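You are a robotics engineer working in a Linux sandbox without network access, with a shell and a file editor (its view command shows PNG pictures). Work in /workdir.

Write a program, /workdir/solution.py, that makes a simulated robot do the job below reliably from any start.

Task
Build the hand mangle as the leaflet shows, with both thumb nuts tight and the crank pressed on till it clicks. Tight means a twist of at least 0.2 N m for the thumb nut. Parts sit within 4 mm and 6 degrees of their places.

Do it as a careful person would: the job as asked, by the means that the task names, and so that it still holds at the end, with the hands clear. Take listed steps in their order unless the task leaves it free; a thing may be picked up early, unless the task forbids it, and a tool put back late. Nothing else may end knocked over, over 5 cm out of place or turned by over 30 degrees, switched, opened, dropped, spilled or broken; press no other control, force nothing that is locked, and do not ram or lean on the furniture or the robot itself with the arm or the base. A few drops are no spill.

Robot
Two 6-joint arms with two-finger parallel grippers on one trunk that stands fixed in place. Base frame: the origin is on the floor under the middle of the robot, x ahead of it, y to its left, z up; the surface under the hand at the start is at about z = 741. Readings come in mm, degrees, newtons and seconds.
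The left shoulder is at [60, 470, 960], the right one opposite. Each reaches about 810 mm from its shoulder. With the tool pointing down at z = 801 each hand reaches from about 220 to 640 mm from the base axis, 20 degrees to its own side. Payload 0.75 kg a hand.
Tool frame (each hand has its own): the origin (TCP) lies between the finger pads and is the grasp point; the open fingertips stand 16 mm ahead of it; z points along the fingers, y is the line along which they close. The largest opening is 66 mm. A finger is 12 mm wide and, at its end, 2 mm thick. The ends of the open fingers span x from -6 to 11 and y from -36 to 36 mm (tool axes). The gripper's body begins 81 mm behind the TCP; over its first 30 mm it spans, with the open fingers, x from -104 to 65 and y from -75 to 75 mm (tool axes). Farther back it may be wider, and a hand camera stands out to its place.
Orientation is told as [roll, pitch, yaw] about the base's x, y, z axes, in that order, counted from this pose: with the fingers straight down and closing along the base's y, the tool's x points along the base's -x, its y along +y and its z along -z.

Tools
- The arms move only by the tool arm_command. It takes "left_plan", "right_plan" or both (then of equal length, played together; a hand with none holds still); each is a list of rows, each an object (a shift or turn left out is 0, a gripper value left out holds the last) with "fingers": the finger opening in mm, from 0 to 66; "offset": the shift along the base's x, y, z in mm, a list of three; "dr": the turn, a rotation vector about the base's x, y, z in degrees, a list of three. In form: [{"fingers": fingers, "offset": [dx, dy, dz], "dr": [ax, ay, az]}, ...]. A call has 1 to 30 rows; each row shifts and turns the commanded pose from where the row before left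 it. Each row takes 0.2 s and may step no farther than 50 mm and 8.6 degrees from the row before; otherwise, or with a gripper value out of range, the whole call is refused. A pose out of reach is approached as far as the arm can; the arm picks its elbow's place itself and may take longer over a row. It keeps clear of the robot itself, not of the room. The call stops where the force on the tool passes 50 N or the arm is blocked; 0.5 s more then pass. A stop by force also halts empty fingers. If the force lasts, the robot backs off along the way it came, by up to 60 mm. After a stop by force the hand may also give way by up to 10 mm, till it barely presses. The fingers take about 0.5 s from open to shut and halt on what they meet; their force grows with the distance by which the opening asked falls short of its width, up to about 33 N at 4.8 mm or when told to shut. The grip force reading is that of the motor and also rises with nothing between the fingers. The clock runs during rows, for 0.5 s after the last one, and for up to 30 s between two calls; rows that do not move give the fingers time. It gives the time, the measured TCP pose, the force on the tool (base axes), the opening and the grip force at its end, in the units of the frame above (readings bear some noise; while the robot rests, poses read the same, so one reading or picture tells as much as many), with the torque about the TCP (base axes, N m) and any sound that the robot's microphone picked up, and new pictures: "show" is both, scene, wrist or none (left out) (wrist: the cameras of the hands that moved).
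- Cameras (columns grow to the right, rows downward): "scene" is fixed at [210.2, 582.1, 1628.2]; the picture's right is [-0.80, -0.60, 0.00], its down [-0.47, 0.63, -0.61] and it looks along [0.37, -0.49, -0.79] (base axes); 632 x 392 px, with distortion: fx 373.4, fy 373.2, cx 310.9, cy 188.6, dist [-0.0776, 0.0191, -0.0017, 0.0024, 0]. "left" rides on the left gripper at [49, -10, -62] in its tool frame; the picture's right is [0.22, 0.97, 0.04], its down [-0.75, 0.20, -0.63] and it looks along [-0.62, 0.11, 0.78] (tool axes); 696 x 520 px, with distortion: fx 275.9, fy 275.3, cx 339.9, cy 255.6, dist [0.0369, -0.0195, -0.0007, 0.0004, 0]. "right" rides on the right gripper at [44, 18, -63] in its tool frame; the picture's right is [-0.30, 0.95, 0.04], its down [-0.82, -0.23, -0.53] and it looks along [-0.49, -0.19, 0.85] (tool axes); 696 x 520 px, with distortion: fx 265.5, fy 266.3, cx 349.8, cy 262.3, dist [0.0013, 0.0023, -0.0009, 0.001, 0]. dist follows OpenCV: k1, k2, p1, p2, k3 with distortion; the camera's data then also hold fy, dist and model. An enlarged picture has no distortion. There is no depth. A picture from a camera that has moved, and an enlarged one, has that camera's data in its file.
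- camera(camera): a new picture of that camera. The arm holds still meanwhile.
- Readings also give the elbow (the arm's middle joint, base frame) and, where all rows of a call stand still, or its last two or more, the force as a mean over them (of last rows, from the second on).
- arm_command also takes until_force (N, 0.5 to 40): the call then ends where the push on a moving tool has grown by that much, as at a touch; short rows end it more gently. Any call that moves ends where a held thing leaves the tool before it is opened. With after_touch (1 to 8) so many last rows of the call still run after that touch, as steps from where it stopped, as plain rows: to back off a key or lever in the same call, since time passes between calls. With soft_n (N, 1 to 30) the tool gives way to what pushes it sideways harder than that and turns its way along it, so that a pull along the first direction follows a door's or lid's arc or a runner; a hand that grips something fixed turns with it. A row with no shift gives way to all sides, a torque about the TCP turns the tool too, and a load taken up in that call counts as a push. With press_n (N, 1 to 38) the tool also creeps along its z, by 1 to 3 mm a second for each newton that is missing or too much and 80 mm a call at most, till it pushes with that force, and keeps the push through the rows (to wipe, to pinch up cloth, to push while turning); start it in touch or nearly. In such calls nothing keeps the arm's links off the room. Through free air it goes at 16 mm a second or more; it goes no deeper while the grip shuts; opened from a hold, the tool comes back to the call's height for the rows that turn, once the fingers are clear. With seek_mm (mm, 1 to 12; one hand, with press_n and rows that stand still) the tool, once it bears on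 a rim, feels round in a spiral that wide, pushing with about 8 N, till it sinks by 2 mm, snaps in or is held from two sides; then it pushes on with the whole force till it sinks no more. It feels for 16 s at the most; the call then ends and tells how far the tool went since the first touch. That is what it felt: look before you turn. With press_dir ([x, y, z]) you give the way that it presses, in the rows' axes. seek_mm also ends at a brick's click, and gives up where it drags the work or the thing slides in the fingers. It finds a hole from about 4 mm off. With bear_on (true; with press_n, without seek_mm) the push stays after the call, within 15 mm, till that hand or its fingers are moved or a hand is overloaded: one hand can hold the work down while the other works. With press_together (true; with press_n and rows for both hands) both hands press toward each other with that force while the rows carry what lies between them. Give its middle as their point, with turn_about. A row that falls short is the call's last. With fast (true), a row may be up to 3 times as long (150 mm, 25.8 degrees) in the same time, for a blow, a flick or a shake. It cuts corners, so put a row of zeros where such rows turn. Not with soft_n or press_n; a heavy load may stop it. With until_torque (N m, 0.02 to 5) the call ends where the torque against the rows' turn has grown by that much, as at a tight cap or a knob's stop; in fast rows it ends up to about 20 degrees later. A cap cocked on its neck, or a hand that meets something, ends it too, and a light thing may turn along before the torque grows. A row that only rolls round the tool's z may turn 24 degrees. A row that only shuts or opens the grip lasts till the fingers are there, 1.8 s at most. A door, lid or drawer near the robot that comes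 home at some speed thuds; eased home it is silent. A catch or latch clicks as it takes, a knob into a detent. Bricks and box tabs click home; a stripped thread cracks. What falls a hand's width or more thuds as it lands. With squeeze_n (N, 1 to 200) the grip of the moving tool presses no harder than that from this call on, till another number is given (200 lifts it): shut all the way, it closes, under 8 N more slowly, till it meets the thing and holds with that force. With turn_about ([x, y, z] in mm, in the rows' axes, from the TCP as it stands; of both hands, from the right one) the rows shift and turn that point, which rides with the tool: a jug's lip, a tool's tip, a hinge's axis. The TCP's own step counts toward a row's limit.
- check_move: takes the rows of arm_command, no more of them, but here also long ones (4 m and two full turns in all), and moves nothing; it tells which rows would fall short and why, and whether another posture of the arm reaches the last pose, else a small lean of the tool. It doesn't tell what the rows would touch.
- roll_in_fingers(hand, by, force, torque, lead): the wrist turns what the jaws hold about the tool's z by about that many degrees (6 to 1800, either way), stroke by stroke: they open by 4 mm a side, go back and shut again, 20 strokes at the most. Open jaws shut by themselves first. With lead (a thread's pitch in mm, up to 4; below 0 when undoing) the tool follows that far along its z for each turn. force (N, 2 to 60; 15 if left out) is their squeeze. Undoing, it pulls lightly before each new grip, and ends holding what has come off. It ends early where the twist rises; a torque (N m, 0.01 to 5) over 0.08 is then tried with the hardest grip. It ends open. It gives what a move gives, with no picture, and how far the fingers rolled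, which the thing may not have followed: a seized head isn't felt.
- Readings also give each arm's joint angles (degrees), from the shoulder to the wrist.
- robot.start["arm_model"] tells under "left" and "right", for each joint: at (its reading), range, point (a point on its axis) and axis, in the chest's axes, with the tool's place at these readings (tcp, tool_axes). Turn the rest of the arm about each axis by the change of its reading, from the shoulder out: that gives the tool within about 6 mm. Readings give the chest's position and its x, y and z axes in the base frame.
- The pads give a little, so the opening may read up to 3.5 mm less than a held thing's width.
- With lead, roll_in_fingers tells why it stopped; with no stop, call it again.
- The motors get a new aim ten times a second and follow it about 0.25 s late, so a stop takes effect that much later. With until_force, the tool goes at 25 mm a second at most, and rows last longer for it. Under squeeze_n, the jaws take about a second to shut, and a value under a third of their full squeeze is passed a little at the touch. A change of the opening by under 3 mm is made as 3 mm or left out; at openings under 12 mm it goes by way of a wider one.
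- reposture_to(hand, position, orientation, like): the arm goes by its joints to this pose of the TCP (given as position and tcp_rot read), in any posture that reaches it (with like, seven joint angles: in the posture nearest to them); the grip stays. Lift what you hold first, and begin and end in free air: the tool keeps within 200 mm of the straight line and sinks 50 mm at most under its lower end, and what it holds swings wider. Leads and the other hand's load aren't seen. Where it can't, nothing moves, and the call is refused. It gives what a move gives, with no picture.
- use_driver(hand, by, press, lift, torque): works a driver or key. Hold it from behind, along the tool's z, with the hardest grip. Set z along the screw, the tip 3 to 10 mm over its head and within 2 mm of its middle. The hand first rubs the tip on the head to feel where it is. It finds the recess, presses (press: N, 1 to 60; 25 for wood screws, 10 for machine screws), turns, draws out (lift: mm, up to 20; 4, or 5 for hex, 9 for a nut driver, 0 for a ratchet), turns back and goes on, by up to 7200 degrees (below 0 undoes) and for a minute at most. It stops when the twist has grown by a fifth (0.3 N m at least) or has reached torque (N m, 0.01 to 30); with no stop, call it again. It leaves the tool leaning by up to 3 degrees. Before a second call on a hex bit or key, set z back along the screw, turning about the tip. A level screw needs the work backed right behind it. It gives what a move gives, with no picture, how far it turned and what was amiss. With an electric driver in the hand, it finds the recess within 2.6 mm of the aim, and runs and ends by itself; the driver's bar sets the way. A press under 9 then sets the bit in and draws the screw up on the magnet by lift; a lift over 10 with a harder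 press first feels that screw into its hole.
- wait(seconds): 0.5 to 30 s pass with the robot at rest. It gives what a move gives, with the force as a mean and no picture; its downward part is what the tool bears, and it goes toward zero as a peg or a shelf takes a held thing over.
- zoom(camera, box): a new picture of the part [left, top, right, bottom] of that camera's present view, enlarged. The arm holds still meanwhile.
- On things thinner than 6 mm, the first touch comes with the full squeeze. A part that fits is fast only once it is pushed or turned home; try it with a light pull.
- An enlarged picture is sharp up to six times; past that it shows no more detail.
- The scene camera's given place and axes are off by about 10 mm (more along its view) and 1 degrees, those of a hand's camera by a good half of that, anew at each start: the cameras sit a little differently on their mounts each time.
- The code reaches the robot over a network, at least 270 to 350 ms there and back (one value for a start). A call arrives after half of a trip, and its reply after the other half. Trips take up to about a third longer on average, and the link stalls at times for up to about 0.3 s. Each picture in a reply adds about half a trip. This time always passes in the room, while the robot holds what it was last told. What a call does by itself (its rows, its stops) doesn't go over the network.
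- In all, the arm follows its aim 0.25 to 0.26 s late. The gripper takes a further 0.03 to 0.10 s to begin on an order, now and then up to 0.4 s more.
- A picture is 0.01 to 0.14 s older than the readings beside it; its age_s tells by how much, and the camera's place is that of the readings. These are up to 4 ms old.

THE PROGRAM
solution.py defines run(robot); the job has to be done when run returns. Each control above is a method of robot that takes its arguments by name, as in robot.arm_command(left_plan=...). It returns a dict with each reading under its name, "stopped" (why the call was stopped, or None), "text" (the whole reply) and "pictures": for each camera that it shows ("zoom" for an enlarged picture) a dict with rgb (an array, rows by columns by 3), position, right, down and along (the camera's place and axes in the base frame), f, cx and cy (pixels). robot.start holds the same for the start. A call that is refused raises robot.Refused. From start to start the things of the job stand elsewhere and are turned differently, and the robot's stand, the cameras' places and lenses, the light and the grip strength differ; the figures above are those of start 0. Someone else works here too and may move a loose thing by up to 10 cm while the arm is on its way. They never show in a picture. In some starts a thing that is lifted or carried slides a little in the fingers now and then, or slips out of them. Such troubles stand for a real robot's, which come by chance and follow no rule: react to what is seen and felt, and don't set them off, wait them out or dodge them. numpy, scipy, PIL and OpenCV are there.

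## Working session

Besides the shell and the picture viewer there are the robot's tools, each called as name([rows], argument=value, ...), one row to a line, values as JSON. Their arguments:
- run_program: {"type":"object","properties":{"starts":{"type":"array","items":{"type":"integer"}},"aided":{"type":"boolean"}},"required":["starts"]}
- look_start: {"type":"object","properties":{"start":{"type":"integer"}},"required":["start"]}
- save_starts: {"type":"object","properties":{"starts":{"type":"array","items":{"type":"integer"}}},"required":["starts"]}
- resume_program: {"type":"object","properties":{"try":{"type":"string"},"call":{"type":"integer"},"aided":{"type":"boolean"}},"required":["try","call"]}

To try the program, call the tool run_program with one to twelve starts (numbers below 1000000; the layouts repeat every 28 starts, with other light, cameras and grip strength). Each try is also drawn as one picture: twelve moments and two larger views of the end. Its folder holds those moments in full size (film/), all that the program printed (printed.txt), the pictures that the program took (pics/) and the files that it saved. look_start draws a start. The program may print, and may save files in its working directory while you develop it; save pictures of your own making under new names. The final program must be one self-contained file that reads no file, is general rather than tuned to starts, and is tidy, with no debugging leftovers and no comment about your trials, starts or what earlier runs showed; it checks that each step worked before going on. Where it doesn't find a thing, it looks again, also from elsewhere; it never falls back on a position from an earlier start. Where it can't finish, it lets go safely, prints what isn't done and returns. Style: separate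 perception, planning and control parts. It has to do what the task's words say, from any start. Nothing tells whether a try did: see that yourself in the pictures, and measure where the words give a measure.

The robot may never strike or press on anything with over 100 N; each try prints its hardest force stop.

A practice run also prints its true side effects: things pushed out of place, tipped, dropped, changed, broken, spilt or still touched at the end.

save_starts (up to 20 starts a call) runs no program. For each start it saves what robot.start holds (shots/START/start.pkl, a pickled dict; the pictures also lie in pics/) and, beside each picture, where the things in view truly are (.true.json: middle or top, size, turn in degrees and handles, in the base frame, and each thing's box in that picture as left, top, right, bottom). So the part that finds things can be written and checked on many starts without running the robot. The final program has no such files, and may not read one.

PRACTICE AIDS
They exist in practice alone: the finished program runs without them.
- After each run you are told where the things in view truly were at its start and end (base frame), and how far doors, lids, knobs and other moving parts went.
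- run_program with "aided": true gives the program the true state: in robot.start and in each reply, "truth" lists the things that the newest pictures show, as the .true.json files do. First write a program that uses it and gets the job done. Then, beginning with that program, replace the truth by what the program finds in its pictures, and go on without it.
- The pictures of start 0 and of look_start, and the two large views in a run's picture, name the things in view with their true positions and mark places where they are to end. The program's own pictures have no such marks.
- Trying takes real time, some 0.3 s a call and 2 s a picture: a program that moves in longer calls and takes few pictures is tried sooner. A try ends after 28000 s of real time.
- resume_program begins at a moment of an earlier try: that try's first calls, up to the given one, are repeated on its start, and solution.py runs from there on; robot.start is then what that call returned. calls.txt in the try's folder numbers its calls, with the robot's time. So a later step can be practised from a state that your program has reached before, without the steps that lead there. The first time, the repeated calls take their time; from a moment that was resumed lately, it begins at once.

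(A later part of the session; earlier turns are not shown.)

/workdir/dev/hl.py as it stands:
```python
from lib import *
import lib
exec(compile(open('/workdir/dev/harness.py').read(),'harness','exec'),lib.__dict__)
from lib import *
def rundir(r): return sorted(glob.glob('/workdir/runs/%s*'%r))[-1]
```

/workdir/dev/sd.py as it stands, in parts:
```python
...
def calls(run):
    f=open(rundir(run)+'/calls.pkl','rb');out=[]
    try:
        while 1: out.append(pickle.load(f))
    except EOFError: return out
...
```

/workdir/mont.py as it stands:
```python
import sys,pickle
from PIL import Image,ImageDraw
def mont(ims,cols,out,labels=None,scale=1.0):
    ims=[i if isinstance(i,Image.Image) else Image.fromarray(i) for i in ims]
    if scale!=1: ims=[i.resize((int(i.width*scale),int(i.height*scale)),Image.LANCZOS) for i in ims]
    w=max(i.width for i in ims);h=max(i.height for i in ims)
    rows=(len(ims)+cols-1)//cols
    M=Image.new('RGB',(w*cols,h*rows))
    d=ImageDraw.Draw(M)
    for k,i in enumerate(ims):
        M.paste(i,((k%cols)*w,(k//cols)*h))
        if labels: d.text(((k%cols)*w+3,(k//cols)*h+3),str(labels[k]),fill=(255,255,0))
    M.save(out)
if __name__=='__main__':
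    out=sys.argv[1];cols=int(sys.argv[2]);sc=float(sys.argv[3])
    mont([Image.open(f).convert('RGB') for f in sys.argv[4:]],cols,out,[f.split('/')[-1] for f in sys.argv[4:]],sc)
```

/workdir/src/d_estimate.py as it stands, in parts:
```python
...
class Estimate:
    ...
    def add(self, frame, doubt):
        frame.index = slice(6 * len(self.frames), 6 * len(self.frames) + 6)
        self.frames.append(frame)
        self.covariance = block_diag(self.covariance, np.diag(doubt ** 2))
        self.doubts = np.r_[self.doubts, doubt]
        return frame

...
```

View /workdir/runs/040_start2/film.png

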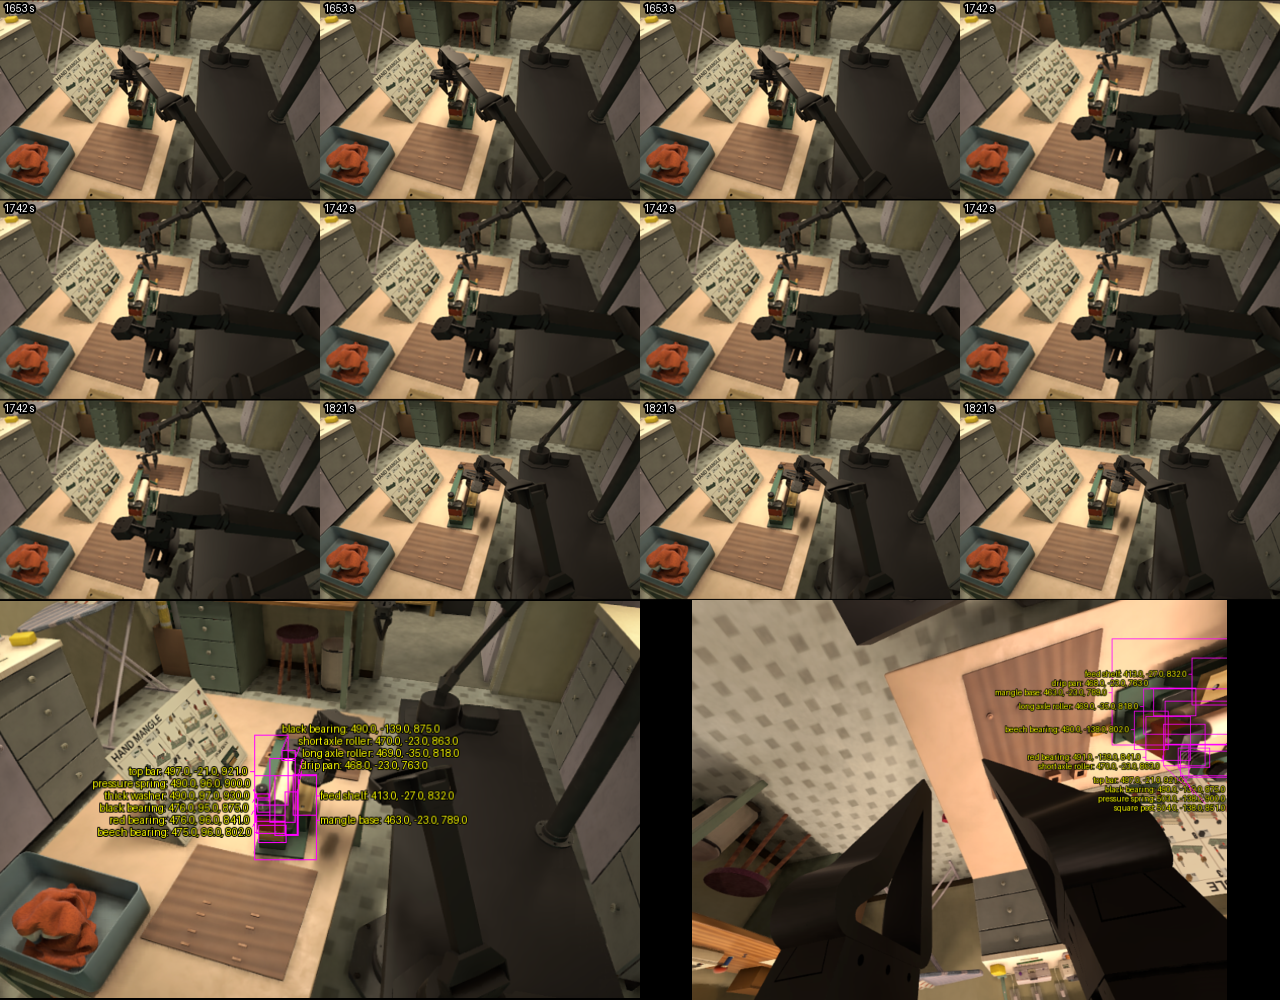

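```bash
cd /workdir/dev; cat sd.py | head -12; python - <<'E'
from sd import *
import numpy as np
for run in ('035','039','040'):
    last=None
    for n,name,k,r in calls(run):
        if 'left_position' in r and 'left_plan' not in k:
            p=np.r_[r['left_position'],r['left_tcp_rot']]
            if last is None or abs(p-last).max()>.25: print(run,n,p,{a:b for a,b in k.items() if 'plan' not in a},r['stopped']);last=p
        if 'left_plan' in k: break
E
```

```text
from hl import *
def calls(run):
    f=open(rundir(run)+'/calls.pkl','rb');out=[]
    try:
        while 1: out.append(pickle.load(f))
    except EOFError: return out
def apply_rows(T,rows):
    out=[]
    for r in rows:
        T=moved(T,np.r_[r.get('offset',[0,0,0]),np.array(r.get('dr',[0,0,0]))*DEG],T[:3,3]);out.append(T)
    return out
if __name__=='__main__':
035 688 [ 280.7  485.7 1098.7   -7.2   -1.    -0.1] {} None
035 727 [ 280.4  485.8 1098.7   -7.2   -1.    -0.2] {} None
035 800 [ 280.   486.  1098.6   -7.2   -0.9   -0.2] {'until_torque': 0.3} None
040 904 [ 280.1  483.9 1090.6   -8.    -0.6   -5.4] {} None
```

```bash
cd /workdir/dev; cat fake.py; ls scene_*.pkl; cat st3.py; cat lib.py; ls /workdir/runs /workdir/shots | tr '\n' ' '; df -h /workdir | tail -1
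```

```text
"offline smoke test with an ideal robot and blank pictures"
from hl import *
import st
class Fake:
    Refused=ValueError
    def __init__(s,start):
        s.start=start;s.T={h:tool_reading(start,h) for h in('left','right')};s.w={h:66 for h in s.T};s.t=0;s.M={h:inverse(s.T[h])@camera_reading(start['pictures'][h]) for h in s.T}
    def cur(s,h):
        a=[a for a in s.job.arms.values() if a.hand.name==h][0];return a.hand.linkage.tool(a.servo.aim)
    def arm_command(s,**k):
        r=dict(stopped=None,text='');s.t+=1+.2*max(len(v) for a,v in k.items() if 'plan' in a);r['time_s']=s.t
        for h in s.T:
            for row in k.get(h+'_plan',[]):
                if 'fingers' in row: s.w[h]=row['fingers'] or s.width
            T=s.cur(h);r.update({h+'_position':T[:3,3],h+'_tcp_rot':Rotation.from_matrix(T[:3,:3]@DOWNWARD).as_euler('xyz',degrees=True),h+'_gripper_width':s.w[h],h+'_ft_force':[0,0,0],h+'_torque':[0,0,0]})
        return r
    def camera(s,camera):
        C=s.cur(camera)@s.M[camera];return dict(pictures={camera:dict(s.start['pictures'][camera],position=C[:3,3],right=C[:3,0],down=C[:3,1],along=C[:3,2])})
def fake_job(k):
    os.makedirs('/tmp/fake',exist_ok=True);S=st.undump(f'/workdir/dev/scene_{k}.pkl');os.chdir('/tmp/fake')
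    for t in S.things: t.holder=None
    F=Fake(survey_data(k)['start']);job=Job(Spy(F));job.scene=S;job.arms={h:Arm(Spy.one,S,h) for h in S.hands.values()};F.job=job
    for a in job.arms.values(): a.reading=a.hand.posture(a.home);a.hand.follow(a.reading);a.servo.restart(a.reading);a.hand.pinch=None
    return job
Scene.observe=lambda *a:[]
@patch(None,'grip')
def _(old,arm,t,c): Spy.one.robot.width=c.pinch.width;old(arm,t,c)
if __name__=='__main__':
    for k in sys.argv[1:]:
        job=fake_job(int(k));t=time.process_time();job.make_room()
        for seat,th in job.pairs():
            try: job.fill(seat)
            except Trouble as e:
                print('  ',e,th.pose[:3,3].round(),'held' if th.holder else '')
                if th.holder: th.holder.held=None;th.holder=None
                th.parent=job.scene.the(BASE);th.local=seat.place;th.seat=seat
        print(k,'calls',Spy.one.n,'time %d cpu %d'%(Spy.one.t,time.process_time()-t),'picks',open('log.txt').read().count('PICK'),flush=True)
scene_0.pkl
scene_1.pkl
scene_13.pkl
scene_15.pkl
scene_18.pkl
scene_2.pkl
scene_3.pkl
scene_5.pkl
scene_6.pkl
scene_8.pkl
from st import *
for k in map(int,sys.argv[1:]):
    S,shots=make_scene(k);miss=S.take_stock(shots,STOCK);S.settle(shots);S.find_table(shots);L=layout(k);E=[];N=[]
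    off=apply(S.the(BASE).pose,(0,0,48.5))-L[0]['centre']
    for th in S.things[1:]:
        v=apply(th.pose,(th.kind.shape.vertices.min(0)+th.kind.shape.vertices.max(0))/2)
        d=[v-off-x['centre'] for x in L if x['name'].endswith(th.kind.name)]
        if d and min(map(norm,d))<25: E.append(min(d,key=norm));N.append(th.kind.name)
    E=np.array(E)
    print(k,len(E),[m.name for m in miss],'off',off.round(),'rms',np.sqrt((E**2).mean(0)).round(1),'max',abs(E).max(0).round(1),N[abs(E[:,2]).argmax()],*[(rotation_vector(h.joints.parent.pose)/DEG)[:2] for h in S.hands.values() if h.joints.parent],flush=True);dump(S,f'scene_{k}.pkl')
import glob,pickle,sys,os,time
sys.path.insert(0,'/workdir')
def _load():
    for f in sorted(glob.glob('/workdir/src/*.py')):
        exec(compile(open(f).read(),f,'exec'),globals())
_load()
from mont import mont
np.set_printoptions(precision=2,suppress=True,linewidth=170)
def campose(c):
    A=np.array([c['right'],c['down'],c['along']],float).T
    u,_,v=np.linalg.svd(A)
    return pose(c['position'],u@v)
def draw(pic,items,scale=1,screens=()):
    im=pic.rgb.copy()
    if scale!=1: im=cv2.resize(im,None,fx=scale,fy=scale,interpolation=cv2.INTER_CUBIC)
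    for it in items:
        sh,T=it[:2];col=it[2] if len(it)>2 else (0,255,255)
        o=Outline(pic,sh,T,screens,900)
        for u in (o.pixels+.5)*scale-.5:
            x,y=int(round(u[0])),int(round(u[1]))
            if 0<=y<im.shape[0] and 0<=x<im.shape[1]: im[y,x]=col
    return im
def fit_params(make,g,obs,free,iters=4,reach=5,verbose=True):
    """obs: list of [pictures, T, screens]; joint pose+parameter fit. make(g)->Shape"""
    for it in range(iters):
        sh=make(g);H=np.eye(len(free))*0.3;b=np.zeros(len(free))
        alt=[]
        for k in free:
            g2=dict(g);g2[k]+=0.01;alt.append(make(g2))
        for o in obs:
            pics,T,scr=o;pv=apply(T,sh.middle)
            f=refine_pose(pics,sh,T,T,pv,freedom(pv,3,2),scr,reaches=(reach,));T=o[1]=f.pose
            Js=[];rs=[];ws=[]
            for p in pics:
                ol=Outline(p,sh,T,scr,900)
                if len(ol)==0: continue
                eye=apply(inverse(T),p.eye);E=sh.edges(eye)
                from scipy.spatial import cKDTree
                idx=cKDTree(E[:,:3]).query(apply(inverse(T),ol.points))[1]
                J=ol.jacobian(pv);cols=[]
                for a in alt:
                    E2=a.edges(eye)
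                    d=(E2[idx,:3]-E[idx,:3]) if len(E2)==len(E) else E2[cKDTree(E2[:,:3]).query(E[idx,:3])[1],:3]-E[idx,:3]
                    cols.append((J[:,:3]*(d@T[:3,:3].T)).sum(1)/0.01)
                off,st=ol.nearby_edges(reach);L=st*np.exp(-.5*(off/(reach/2.5))**2);k=(np.arange(len(ol)),L.argmax(1))
                Js.append(np.c_[J,np.array(cols).T]);rs.append(off[k]);ws.append(L[k]*ol.weights/np.hypot(.5,.12*norm(J[:,:3],axis=1))**2*.2)
            if not Js: continue
            J=np.concatenate(Js);r=np.concatenate(rs);w=np.concatenate(ws)
            A=J.T@(J*w[:,None]);v=J.T@(w*r);A[:6,:6]+=np.diag([.01]*3+[100]*3)
            Ai=np.linalg.inv(A[:6,:6]);H+=A[6:,6:]-A[6:,:6]@Ai@A[:6,6:];b+=v[6:]-A[6:,:6]@Ai@v[:6]
        d=np.linalg.solve(H,b)
        for k,x in zip(free,d): g[k]+=1.3*x
    if verbose: print({k:(round(float(g[k]),2),round(float(s),2)) for k,s in zip(free,np.sqrt(np.diag(np.linalg.inv(H))))})
    return g
import mini
def FK(h,q): p,R=mini.fk(h,q);return pose(p,R)
_s0=pickle.load(open('/workdir/shots/0/start.pkl','rb'))
M0={h:inverse(pose(_s0[h+'_position'],mini.rpy2R(_s0[h+'_tcp_rot'])))@campose(_s0['pictures'][h]) for h in('left','right')}
def truecam0(h,c):
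    T=campose(c)@inverse(M0[h]);q=mini.ik(h,T[:3,3],T[:3,:3])
    return FK(h,q+mini.OFF[h])@M0[h]@shift(-1.3,-2,-3)
def unjpg(c):
    c=dict(c);c['rgb']=cv2.imdecode(c['jpg'],1)[...,::-1].copy();return c
def survey_data(k): return pickle.load(open(sorted(glob.glob(f'/workdir/runs/01[5-7]_start{k}/data.pkl'))[-1],'rb'))

os.system('rm -f /workdir/m.png')
/workdir/runs: 002_start0 003_start0 004_start0 005_start0 006_start0 007_start0 008_start0 009_start0 010_start0 011_start0 012_start0 012_start1 012_start2 012_start3 013_start0 014_start0 014_start1 014_start11 014_start13 014_start15 014_start18 014_start2 014_start3 014_start4 014_start5 014_start6 014_start8 015_start0 016_start1 016_start13 016_start15 016_start18 016_start2 016_start3 016_start5 016_start6 016_start8 017_start2 018_start2 019_start2 020_start2 021_start2 022_start2 023_start2 024_start2 025_start2 026_start2 027_start2 028_start2 029_start2 030_start2 031_start2 032_start2 033_start2 034_start2 035_start2 036_start2 037_start2 038_start2 039_start2 040_start2  /workdir/shots: 0 1 10 11 12 13 14 15 16 17 18 19 2 3 4 5 6 7 8 9 /dev/vda        252G  2.7G   79G   4% /
```

```bash
cd /workdir/src; cat e_detect.py; sed -n 1,118p d_estimate.py | grep -E "def |class |\"\"\""; grep -E "^def |^class |    def " c_vision.py; sed -n 110,254p a_geom.py | grep -E "^def |^class |    def "; cat ../dev/st.py | head -30
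```

```text
# =============================================================================
# Perception: finding things on the table
# =============================================================================

class EdgeField:
    """The edges of several pictures, carried into level slices of the space above a part of the table.

    An edge that really lies in a slice falls on the same cells from every picture, while all others smear out.
    """

    LEVEL = 4.0
    BINS = 12
    UPRIGHT = -1

    def __init__(self, pictures, low, high, table, cell=2.5, known=(), images=None):
        self.low, self.table, self.cell = np.asarray(low, float), table, cell
        self.size = np.ceil(np.subtract(high, low) / cell).astype(int)
        self.pictures = pictures
        self.images = images or [self._directions(picture, picture.mask([*STAND, *known])) for picture in pictures]
        self._slices, self._layers = {}, {}

    def regridded(self, low, high, cell):
        return EdgeField(self.pictures, low, high, self.table, cell, images=self.images)

    def _directions(self, picture, mask):
        """For each pixel: its edge as a level one (two channels) and as an upright one, times its worth, and its worth."""
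        strength, direction = picture.edges()
        x, y = np.meshgrid(*((np.arange(n, dtype=np.float32) - float(c)) / float(f)
                             for n, c, f in zip(picture.size, picture.centre, picture.focal)))
        R = picture.camera[:3, :3].astype(np.float32)
        cos, sin = np.cos(direction), np.sin(direction)
        nx, ny, nz = cv2.split(cv2.transform(cv2.merge([cos, sin, -cos * x - sin * y]), R))
        length = np.sqrt(1 + x ** 2 + y ** 2)
        steep = np.clip(-(R[2, 0] * x + R[2, 1] * y + R[2, 2]) / length, 0, 0.999)
        sharpness = float(picture.focal[0] / (picture.eye[2] - self.table)) * steep * length
        worth = np.minimum(1.3 * sharpness, 1) ** 2 * steep * mask
        level = nx ** 2 + ny ** 2 + 1e-9
        channels = [(nx ** 2 - ny ** 2) / level, 2 * nx * ny / level, 1 - 2 * nz ** 2 / (level + nz ** 2) / (1 - steep ** 2)]
        blur = max(0.7, 0.5 * self.cell * float(np.median(sharpness[::8, ::8])))
        gain = np.hypot(1, blur / 1.3)
        image = cv2.merge([channel * strength * worth * float(gain) for channel in channels] + [worth])
        return (4000 * cv2.GaussianBlur(image, (0, 0), blur)).astype(np.int16)

    def _slice(self, level):
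        if level not in self._slices:
            total = np.zeros((self.size[1], self.size[0], 4), np.float32)
            for picture, image in zip(self.pictures, self.images):
                corner = np.r_[self.low, self.table + level * self.LEVEL] - picture.eye
                homography = picture.lens @ picture.camera[:3, :3].T @ np.c_[self.cell * X, self.cell * Y, corner]
                total += cv2.warpPerspective(image, homography, tuple(self.size), flags=cv2.INTER_LINEAR | cv2.WARP_INVERSE_MAP)
            mean = total[..., :3] / (total[..., 3:] + 0.05 * total[..., 3].max() + 1e-6)
            self._slices[level] = np.rint(200 * mean).astype(np.int16)
        return self._slices[level]

    def _layer(self, level, direction):
        if (level, direction) not in self._layers:
            angle = 2 * np.pi * direction / self.BINS
            mix = Z if direction == self.UPRIGHT else np.r_[-np.cos(angle), -np.sin(angle), 0]
            self._layers[level, direction] = np.clip(cv2.transform(self._slice(level), mix[None]), -30, 100)
        return self._layers[level, direction]

    @staticmethod
    def _template(shape, rest, most):
        """Points and directions of a resting shape's edges, the denser the more often they are seen from above."""
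        rows = shape.edges(apply(inverse(rest), (0, 0, 1e4)))
        points, along = apply(rest, rows[:, :3]), rows[:, 3:6] @ rest[:3, :3].T
        solids = shape.placed(rest)
        eyes = [(250 * np.cos(angle), 250 * np.sin(angle), 500) for angle in (np.arange(8) + 0.5) * np.pi / 4]
        seen = np.mean([~np.any([solid.hides(points, eye, -0.25) for solid in solids], 0) for eye in eyes], 0)
        density = np.cumsum(seen ** 2 * rows[:, 6])
        keep = np.searchsorted(density, (np.arange(most) + 0.5) / most * density[-1])
        return points[keep], along[keep]

    def scan(self, shape, rest, span, heights=(0,), count=1, taken=(), near=None):
        """The best places of a resting shape, as pairs of score and pose.

        It is turned within the span, lies in no taken solid, and within near (a centre and a radius) if that is given.
        """
        points, along = self._template(shape, rest, int(np.clip(2.5 * shape.radius, 60, 160)))
        reach = norm(points[:, :2], axis=1).max()
        yaws = np.linspace(0, span, int(span * reach / (1.3 * self.cell)) + 1, endpoint=False)
        choices = list(itertools.product(heights, yaws))
        columns, rows = self.size
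        best, chosen = np.zeros((rows, columns), np.int16), np.zeros((rows, columns), np.int16)
        for number, (height, yaw) in enumerate(choices):
            cells = np.rint(apply(upright(0, 0, height, yaw), points) / (self.cell, self.cell, self.LEVEL)).astype(int)
            bins = np.rint((np.arctan2(along[:, 1], along[:, 0]) + yaw) * self.BINS / np.pi).astype(int) % self.BINS
            bins[np.abs(along[:, 2]) > 0.7] = self.UPRIGHT
            score = np.zeros_like(best)
            for (i, j, level), direction in zip(cells.tolist(), bins.tolist()):
                if abs(i) < columns and abs(j) < rows:
                    score[max(-j, 0):rows - max(j, 0), max(-i, 0):columns - max(i, 0)] += \
                        self._layer(level, direction)[max(j, 0):rows + min(j, 0), max(i, 0):columns + min(i, 0)]
            np.copyto(chosen, number, where=score > best)
            np.maximum(best, score, out=best)
        for solid in taken:
            cv2.fillConvexPoly(best, cv2.convexHull(np.rint((solid.vertices[:, :2] - self.low) / self.cell).astype(np.int32)), 0)
        if near:
            best[norm(self.low + self.cell * np.indices(self.size).T - near[0][:2], axis=2) > near[1]] = 0
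        self._layers.clear()
        self._slices = {level: edges for level, edges in self._slices.items() if level < 16}
        places = []
        for _ in range(count):
            _, score, _, cell = cv2.minMaxLoc(best)
            height, yaw = choices[chosen[cell[::-1]]]
            places.append((score / (100 * len(points)), upright(*(self.low + self.cell * np.array(cell)), self.table + height, yaw) @ rest))
            cv2.circle(best, cell, int(min(0.7 * shape.radius, 24) / self.cell), -1, -1)
        return places
def twist_map(T, pivot):
    """The matrix that turns a twist in a pose's own axes into one about the pivot."""
def errors(shifts=0.0, turns=0.0):
    """Six standard errors, from mm and degrees."""
class Frame:
    """An uncertain pose, held relative to a parent frame."""
    def __init__(self, parent, local):
    def pose(self):
    def lever(self, pivot):
    def correct(self, error):
class Joints(Frame):
    """The end of an arm, uncertain by the offsets of its joints' readings; the parent is the shoulder's stand."""
    def __init__(self, parent, linkage, reading):
    def footing(self):
        """The true pose of the frame in which the arm is read."""
    def pose(self):
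    def lever(self, pivot):
    def correct(self, error):
class Estimate:
    """A tree of frames with one covariance: an error-state Kalman filter."""
    def __init__(self):
    def add(self, frame, doubt):
    def restart(self):
        """Forgets all evidence, but keeps the poses."""
    def _lever(self, frame, viewer, pivot):
        """How the state moves a frame against a viewer, as a twist about the pivot."""
    def freedom(self, frame, viewer, pivot):
        """Columns of twists, each one standard error large, by which a frame may lie off as the viewer sees it."""
    def absorb(self, frame, viewer, fit, floor):
        """Takes in a fit of a frame as seen from the viewer; floor is its least error."""
    def fade(self, frame, keep, doubt):
        """Keeps a share of what is known of a frame's own error, and makes the rest up to the doubt."""
    def loosen(self, shares, pivot, basis):
        """Allows for frames having moved together, each by its share of these twists about the pivot."""
    def hand_over(self, frame, parent):
        """From now on the frame moves with another parent."""
class Picture:
    def __init__(self, data, camera, screens=()):
    def eye(self):
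    def local(self, points):
    def pixels(self, points):
    def scale(self, point):
    def rays(self, pixels):
    def on_level(self, pixels, z):
    def shows(self, points, screens=()):
    def sample(self, image, pixels):
    def smooth(self, low=(0, 0), high=(None, None)):
    def _gradient(self, *box):
    def faint(self):
    def edges(self, *box):
    def mask(self, solids=()):
class Outline:
    def __init__(self, picture, shape, T, screens=(), most=500):
    def __len__(self):
    def jacobian(self, pivot):
    def _box(self, pixels, margin):
    def match(self, twists, pivot, spread):
    def nearby_edges(self, reach):
class Fit:
    def placed(self, T):
def freedom(pivot, shifts=(0, 0, 0), turns=(0, 0, 0), about=None, axes=None):
def search_pose(pictures, shape, T, pivot, basis, screens=()):
def refine_pose(pictures, shape, T, expected, pivot, basis, screens=(), reaches=(6, 3)):
def fit_pose(pictures, shape, expected, pivot, basis, screens=(), tries=2):
class Solid:
    def __init__(self, vertices, planes=None):
    def placed(self, T):
    def ball(self):
    def box(self):
    def distance(self, points):
    def hides(self, points, eye, margin):
class Shape:
    def __init__(self):
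    def path(self, points, weight=1.0, closed=False):
    def rectangle(self, centre, half_x, half_y, weight=1.0):
    def circle(self, centre, axis, radius, weight=1.0):
    def body(self, vertices):
    def block(self, low, high):
    def box(self, low, high, top=1.0, sides=1.0, foot=1.0):
    def rod(self, a, b, radius, end_radius=None, sides=1.0, ends=(1.0, 1.0), solid=True):
    def _sample(cls, lines):
    def _fixed_samples(self):
    def vertices(self):
    def middle(self):
    def radius(self):
    def core(self):
    def skin(self):
    def edges(self, eye):
    def placed(self, T):
from lib import *
from layouts import layout
import io
def truth_pose(t):
    n=t['name'];c=np.array(t['centre']);y=t['yaw']*DEG
    return c,y
def make_scene(k):
    D=survey_data(k);S=Scene(D['start']);shots=[]
    for h,hand in S.hands.items():
        cs=[unjpg(cs[0]) for hh,cs in D['log'][1:] if hh==h];hand.align_camera(cs);shots+=[Shot(hand,c) for c in cs]
    S.calibrate(shots);return S,shots
ORDER=[LEAFLET,RIGHT_BOARD,LEFT_BOARD,POST,POST,LONG_ROLLER,SHORT_ROLLER,BAR,PAN,SHELF,RED,RED,BEECH,BEECH,BLACK,BLACK,WASHER,WASHER,NUT,NUT,SPRING,SPRING,CRANK]
KINDS={k.name:k for k in ORDER+[BASE,TABLE]}
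def dump(o,f):
    P=pickle.Pickler(open(f,'wb'));P=type('P',(pickle.Pickler,),dict(persistent_id=lambda s,o:o.name if isinstance(o,Kind) else None))(open(f,'wb'));P.dump(o)
def undump(f):
    return type('U',(pickle.Unpickler,),dict(persistent_load=lambda s,n:KINDS[n]))(open(f,'rb')).load()
if __name__=='__main__':
    import resource
    for k in map(int,sys.argv[1:]):
        t=time.time();S,shots=make_scene(k);t1=time.time();miss=S.take_stock(shots,STOCK);S.settle(shots);S.find_table(shots);S.things[-1].match=0;L=layout(k);s=''
        off=S.the(BASE).middle-L[0]['centre']
        for th in S.things[1:]:
            d=[norm(th.middle-off-x['centre']) for x in L if x['name'].endswith(th.kind.name)]
            s+=' %s%s'%(th.kind.name[:3]+th.kind.name[-1],('!' if th.pose[2,2]<.9 and th.kind.downs[0][2]==-1 and 'roll' not in th.kind.name else '')+('(%d)'%min(d) if d else ''))
        print(k,'%.0f+%.0f s'%(t1-t,time.time()-t1),resource.getrusage(0).ru_maxrss//1024,'MB',[m.name for m in miss],s,flush=True);dump(S,f'scene_{k}.pkl');del shots
```

```bash
cd /workdir/dev; python - <<'E'
from sd import *
import re
seen=set()
for run in range(18,41):
    try: C=calls('%03d'%run)
    except Exception as e: continue
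    for n,name,k,r in C:
        for key in ('stopped','heard'):
            if r.get(key):
                s=re.sub(r'[\d.]+','#',str(r[key]))
                if s not in seen: seen.add(s);print(run,n,key,r[key])
print([k for k in C[-3][3]] if 'time_s' in C[-3][3] else [k for k in C[-4][3]])
E
```

```text
23 384 stopped stopped in row 1 (left hand): the force on the tool passed its limit at 68 N (the readings are from after the stop); the commanded pose is now the measured one
33 778 stopped stopped in row 3 (right hand): the torque grew by the amount asked; the commanded pose is now the measured one
34 793 stopped stopped in row 4 (right hand): the held thing left the tool; the commanded pose is now the measured one
35 872 stopped stopped in row 22 (left hand): the torque grew by the amount asked; the commanded pose is now the measured one
36 898 stopped stopped in row 2 (right hand): it sank and bears again, or is held from two sides; the commanded pose is now the measured one
36 898 heard snap
['stopped', 'text', 'time_s', 'left_position', 'left_tcp_rot', 'left_ft_force', 'left_torque', 'left_gripper_width', 'left_grasp_force', 'left_joint angles', 'left_elbow', 'right_position', 'right_tcp_rot', 'right_ft_force', 'right_torque', 'right_gripper_width', 'right_grasp_force', 'right_joint angles', 'right_elbow', "left joints allow a turn about the tool's z of", 'chest position', 'chest axes', 'truth', 'pictures']
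```

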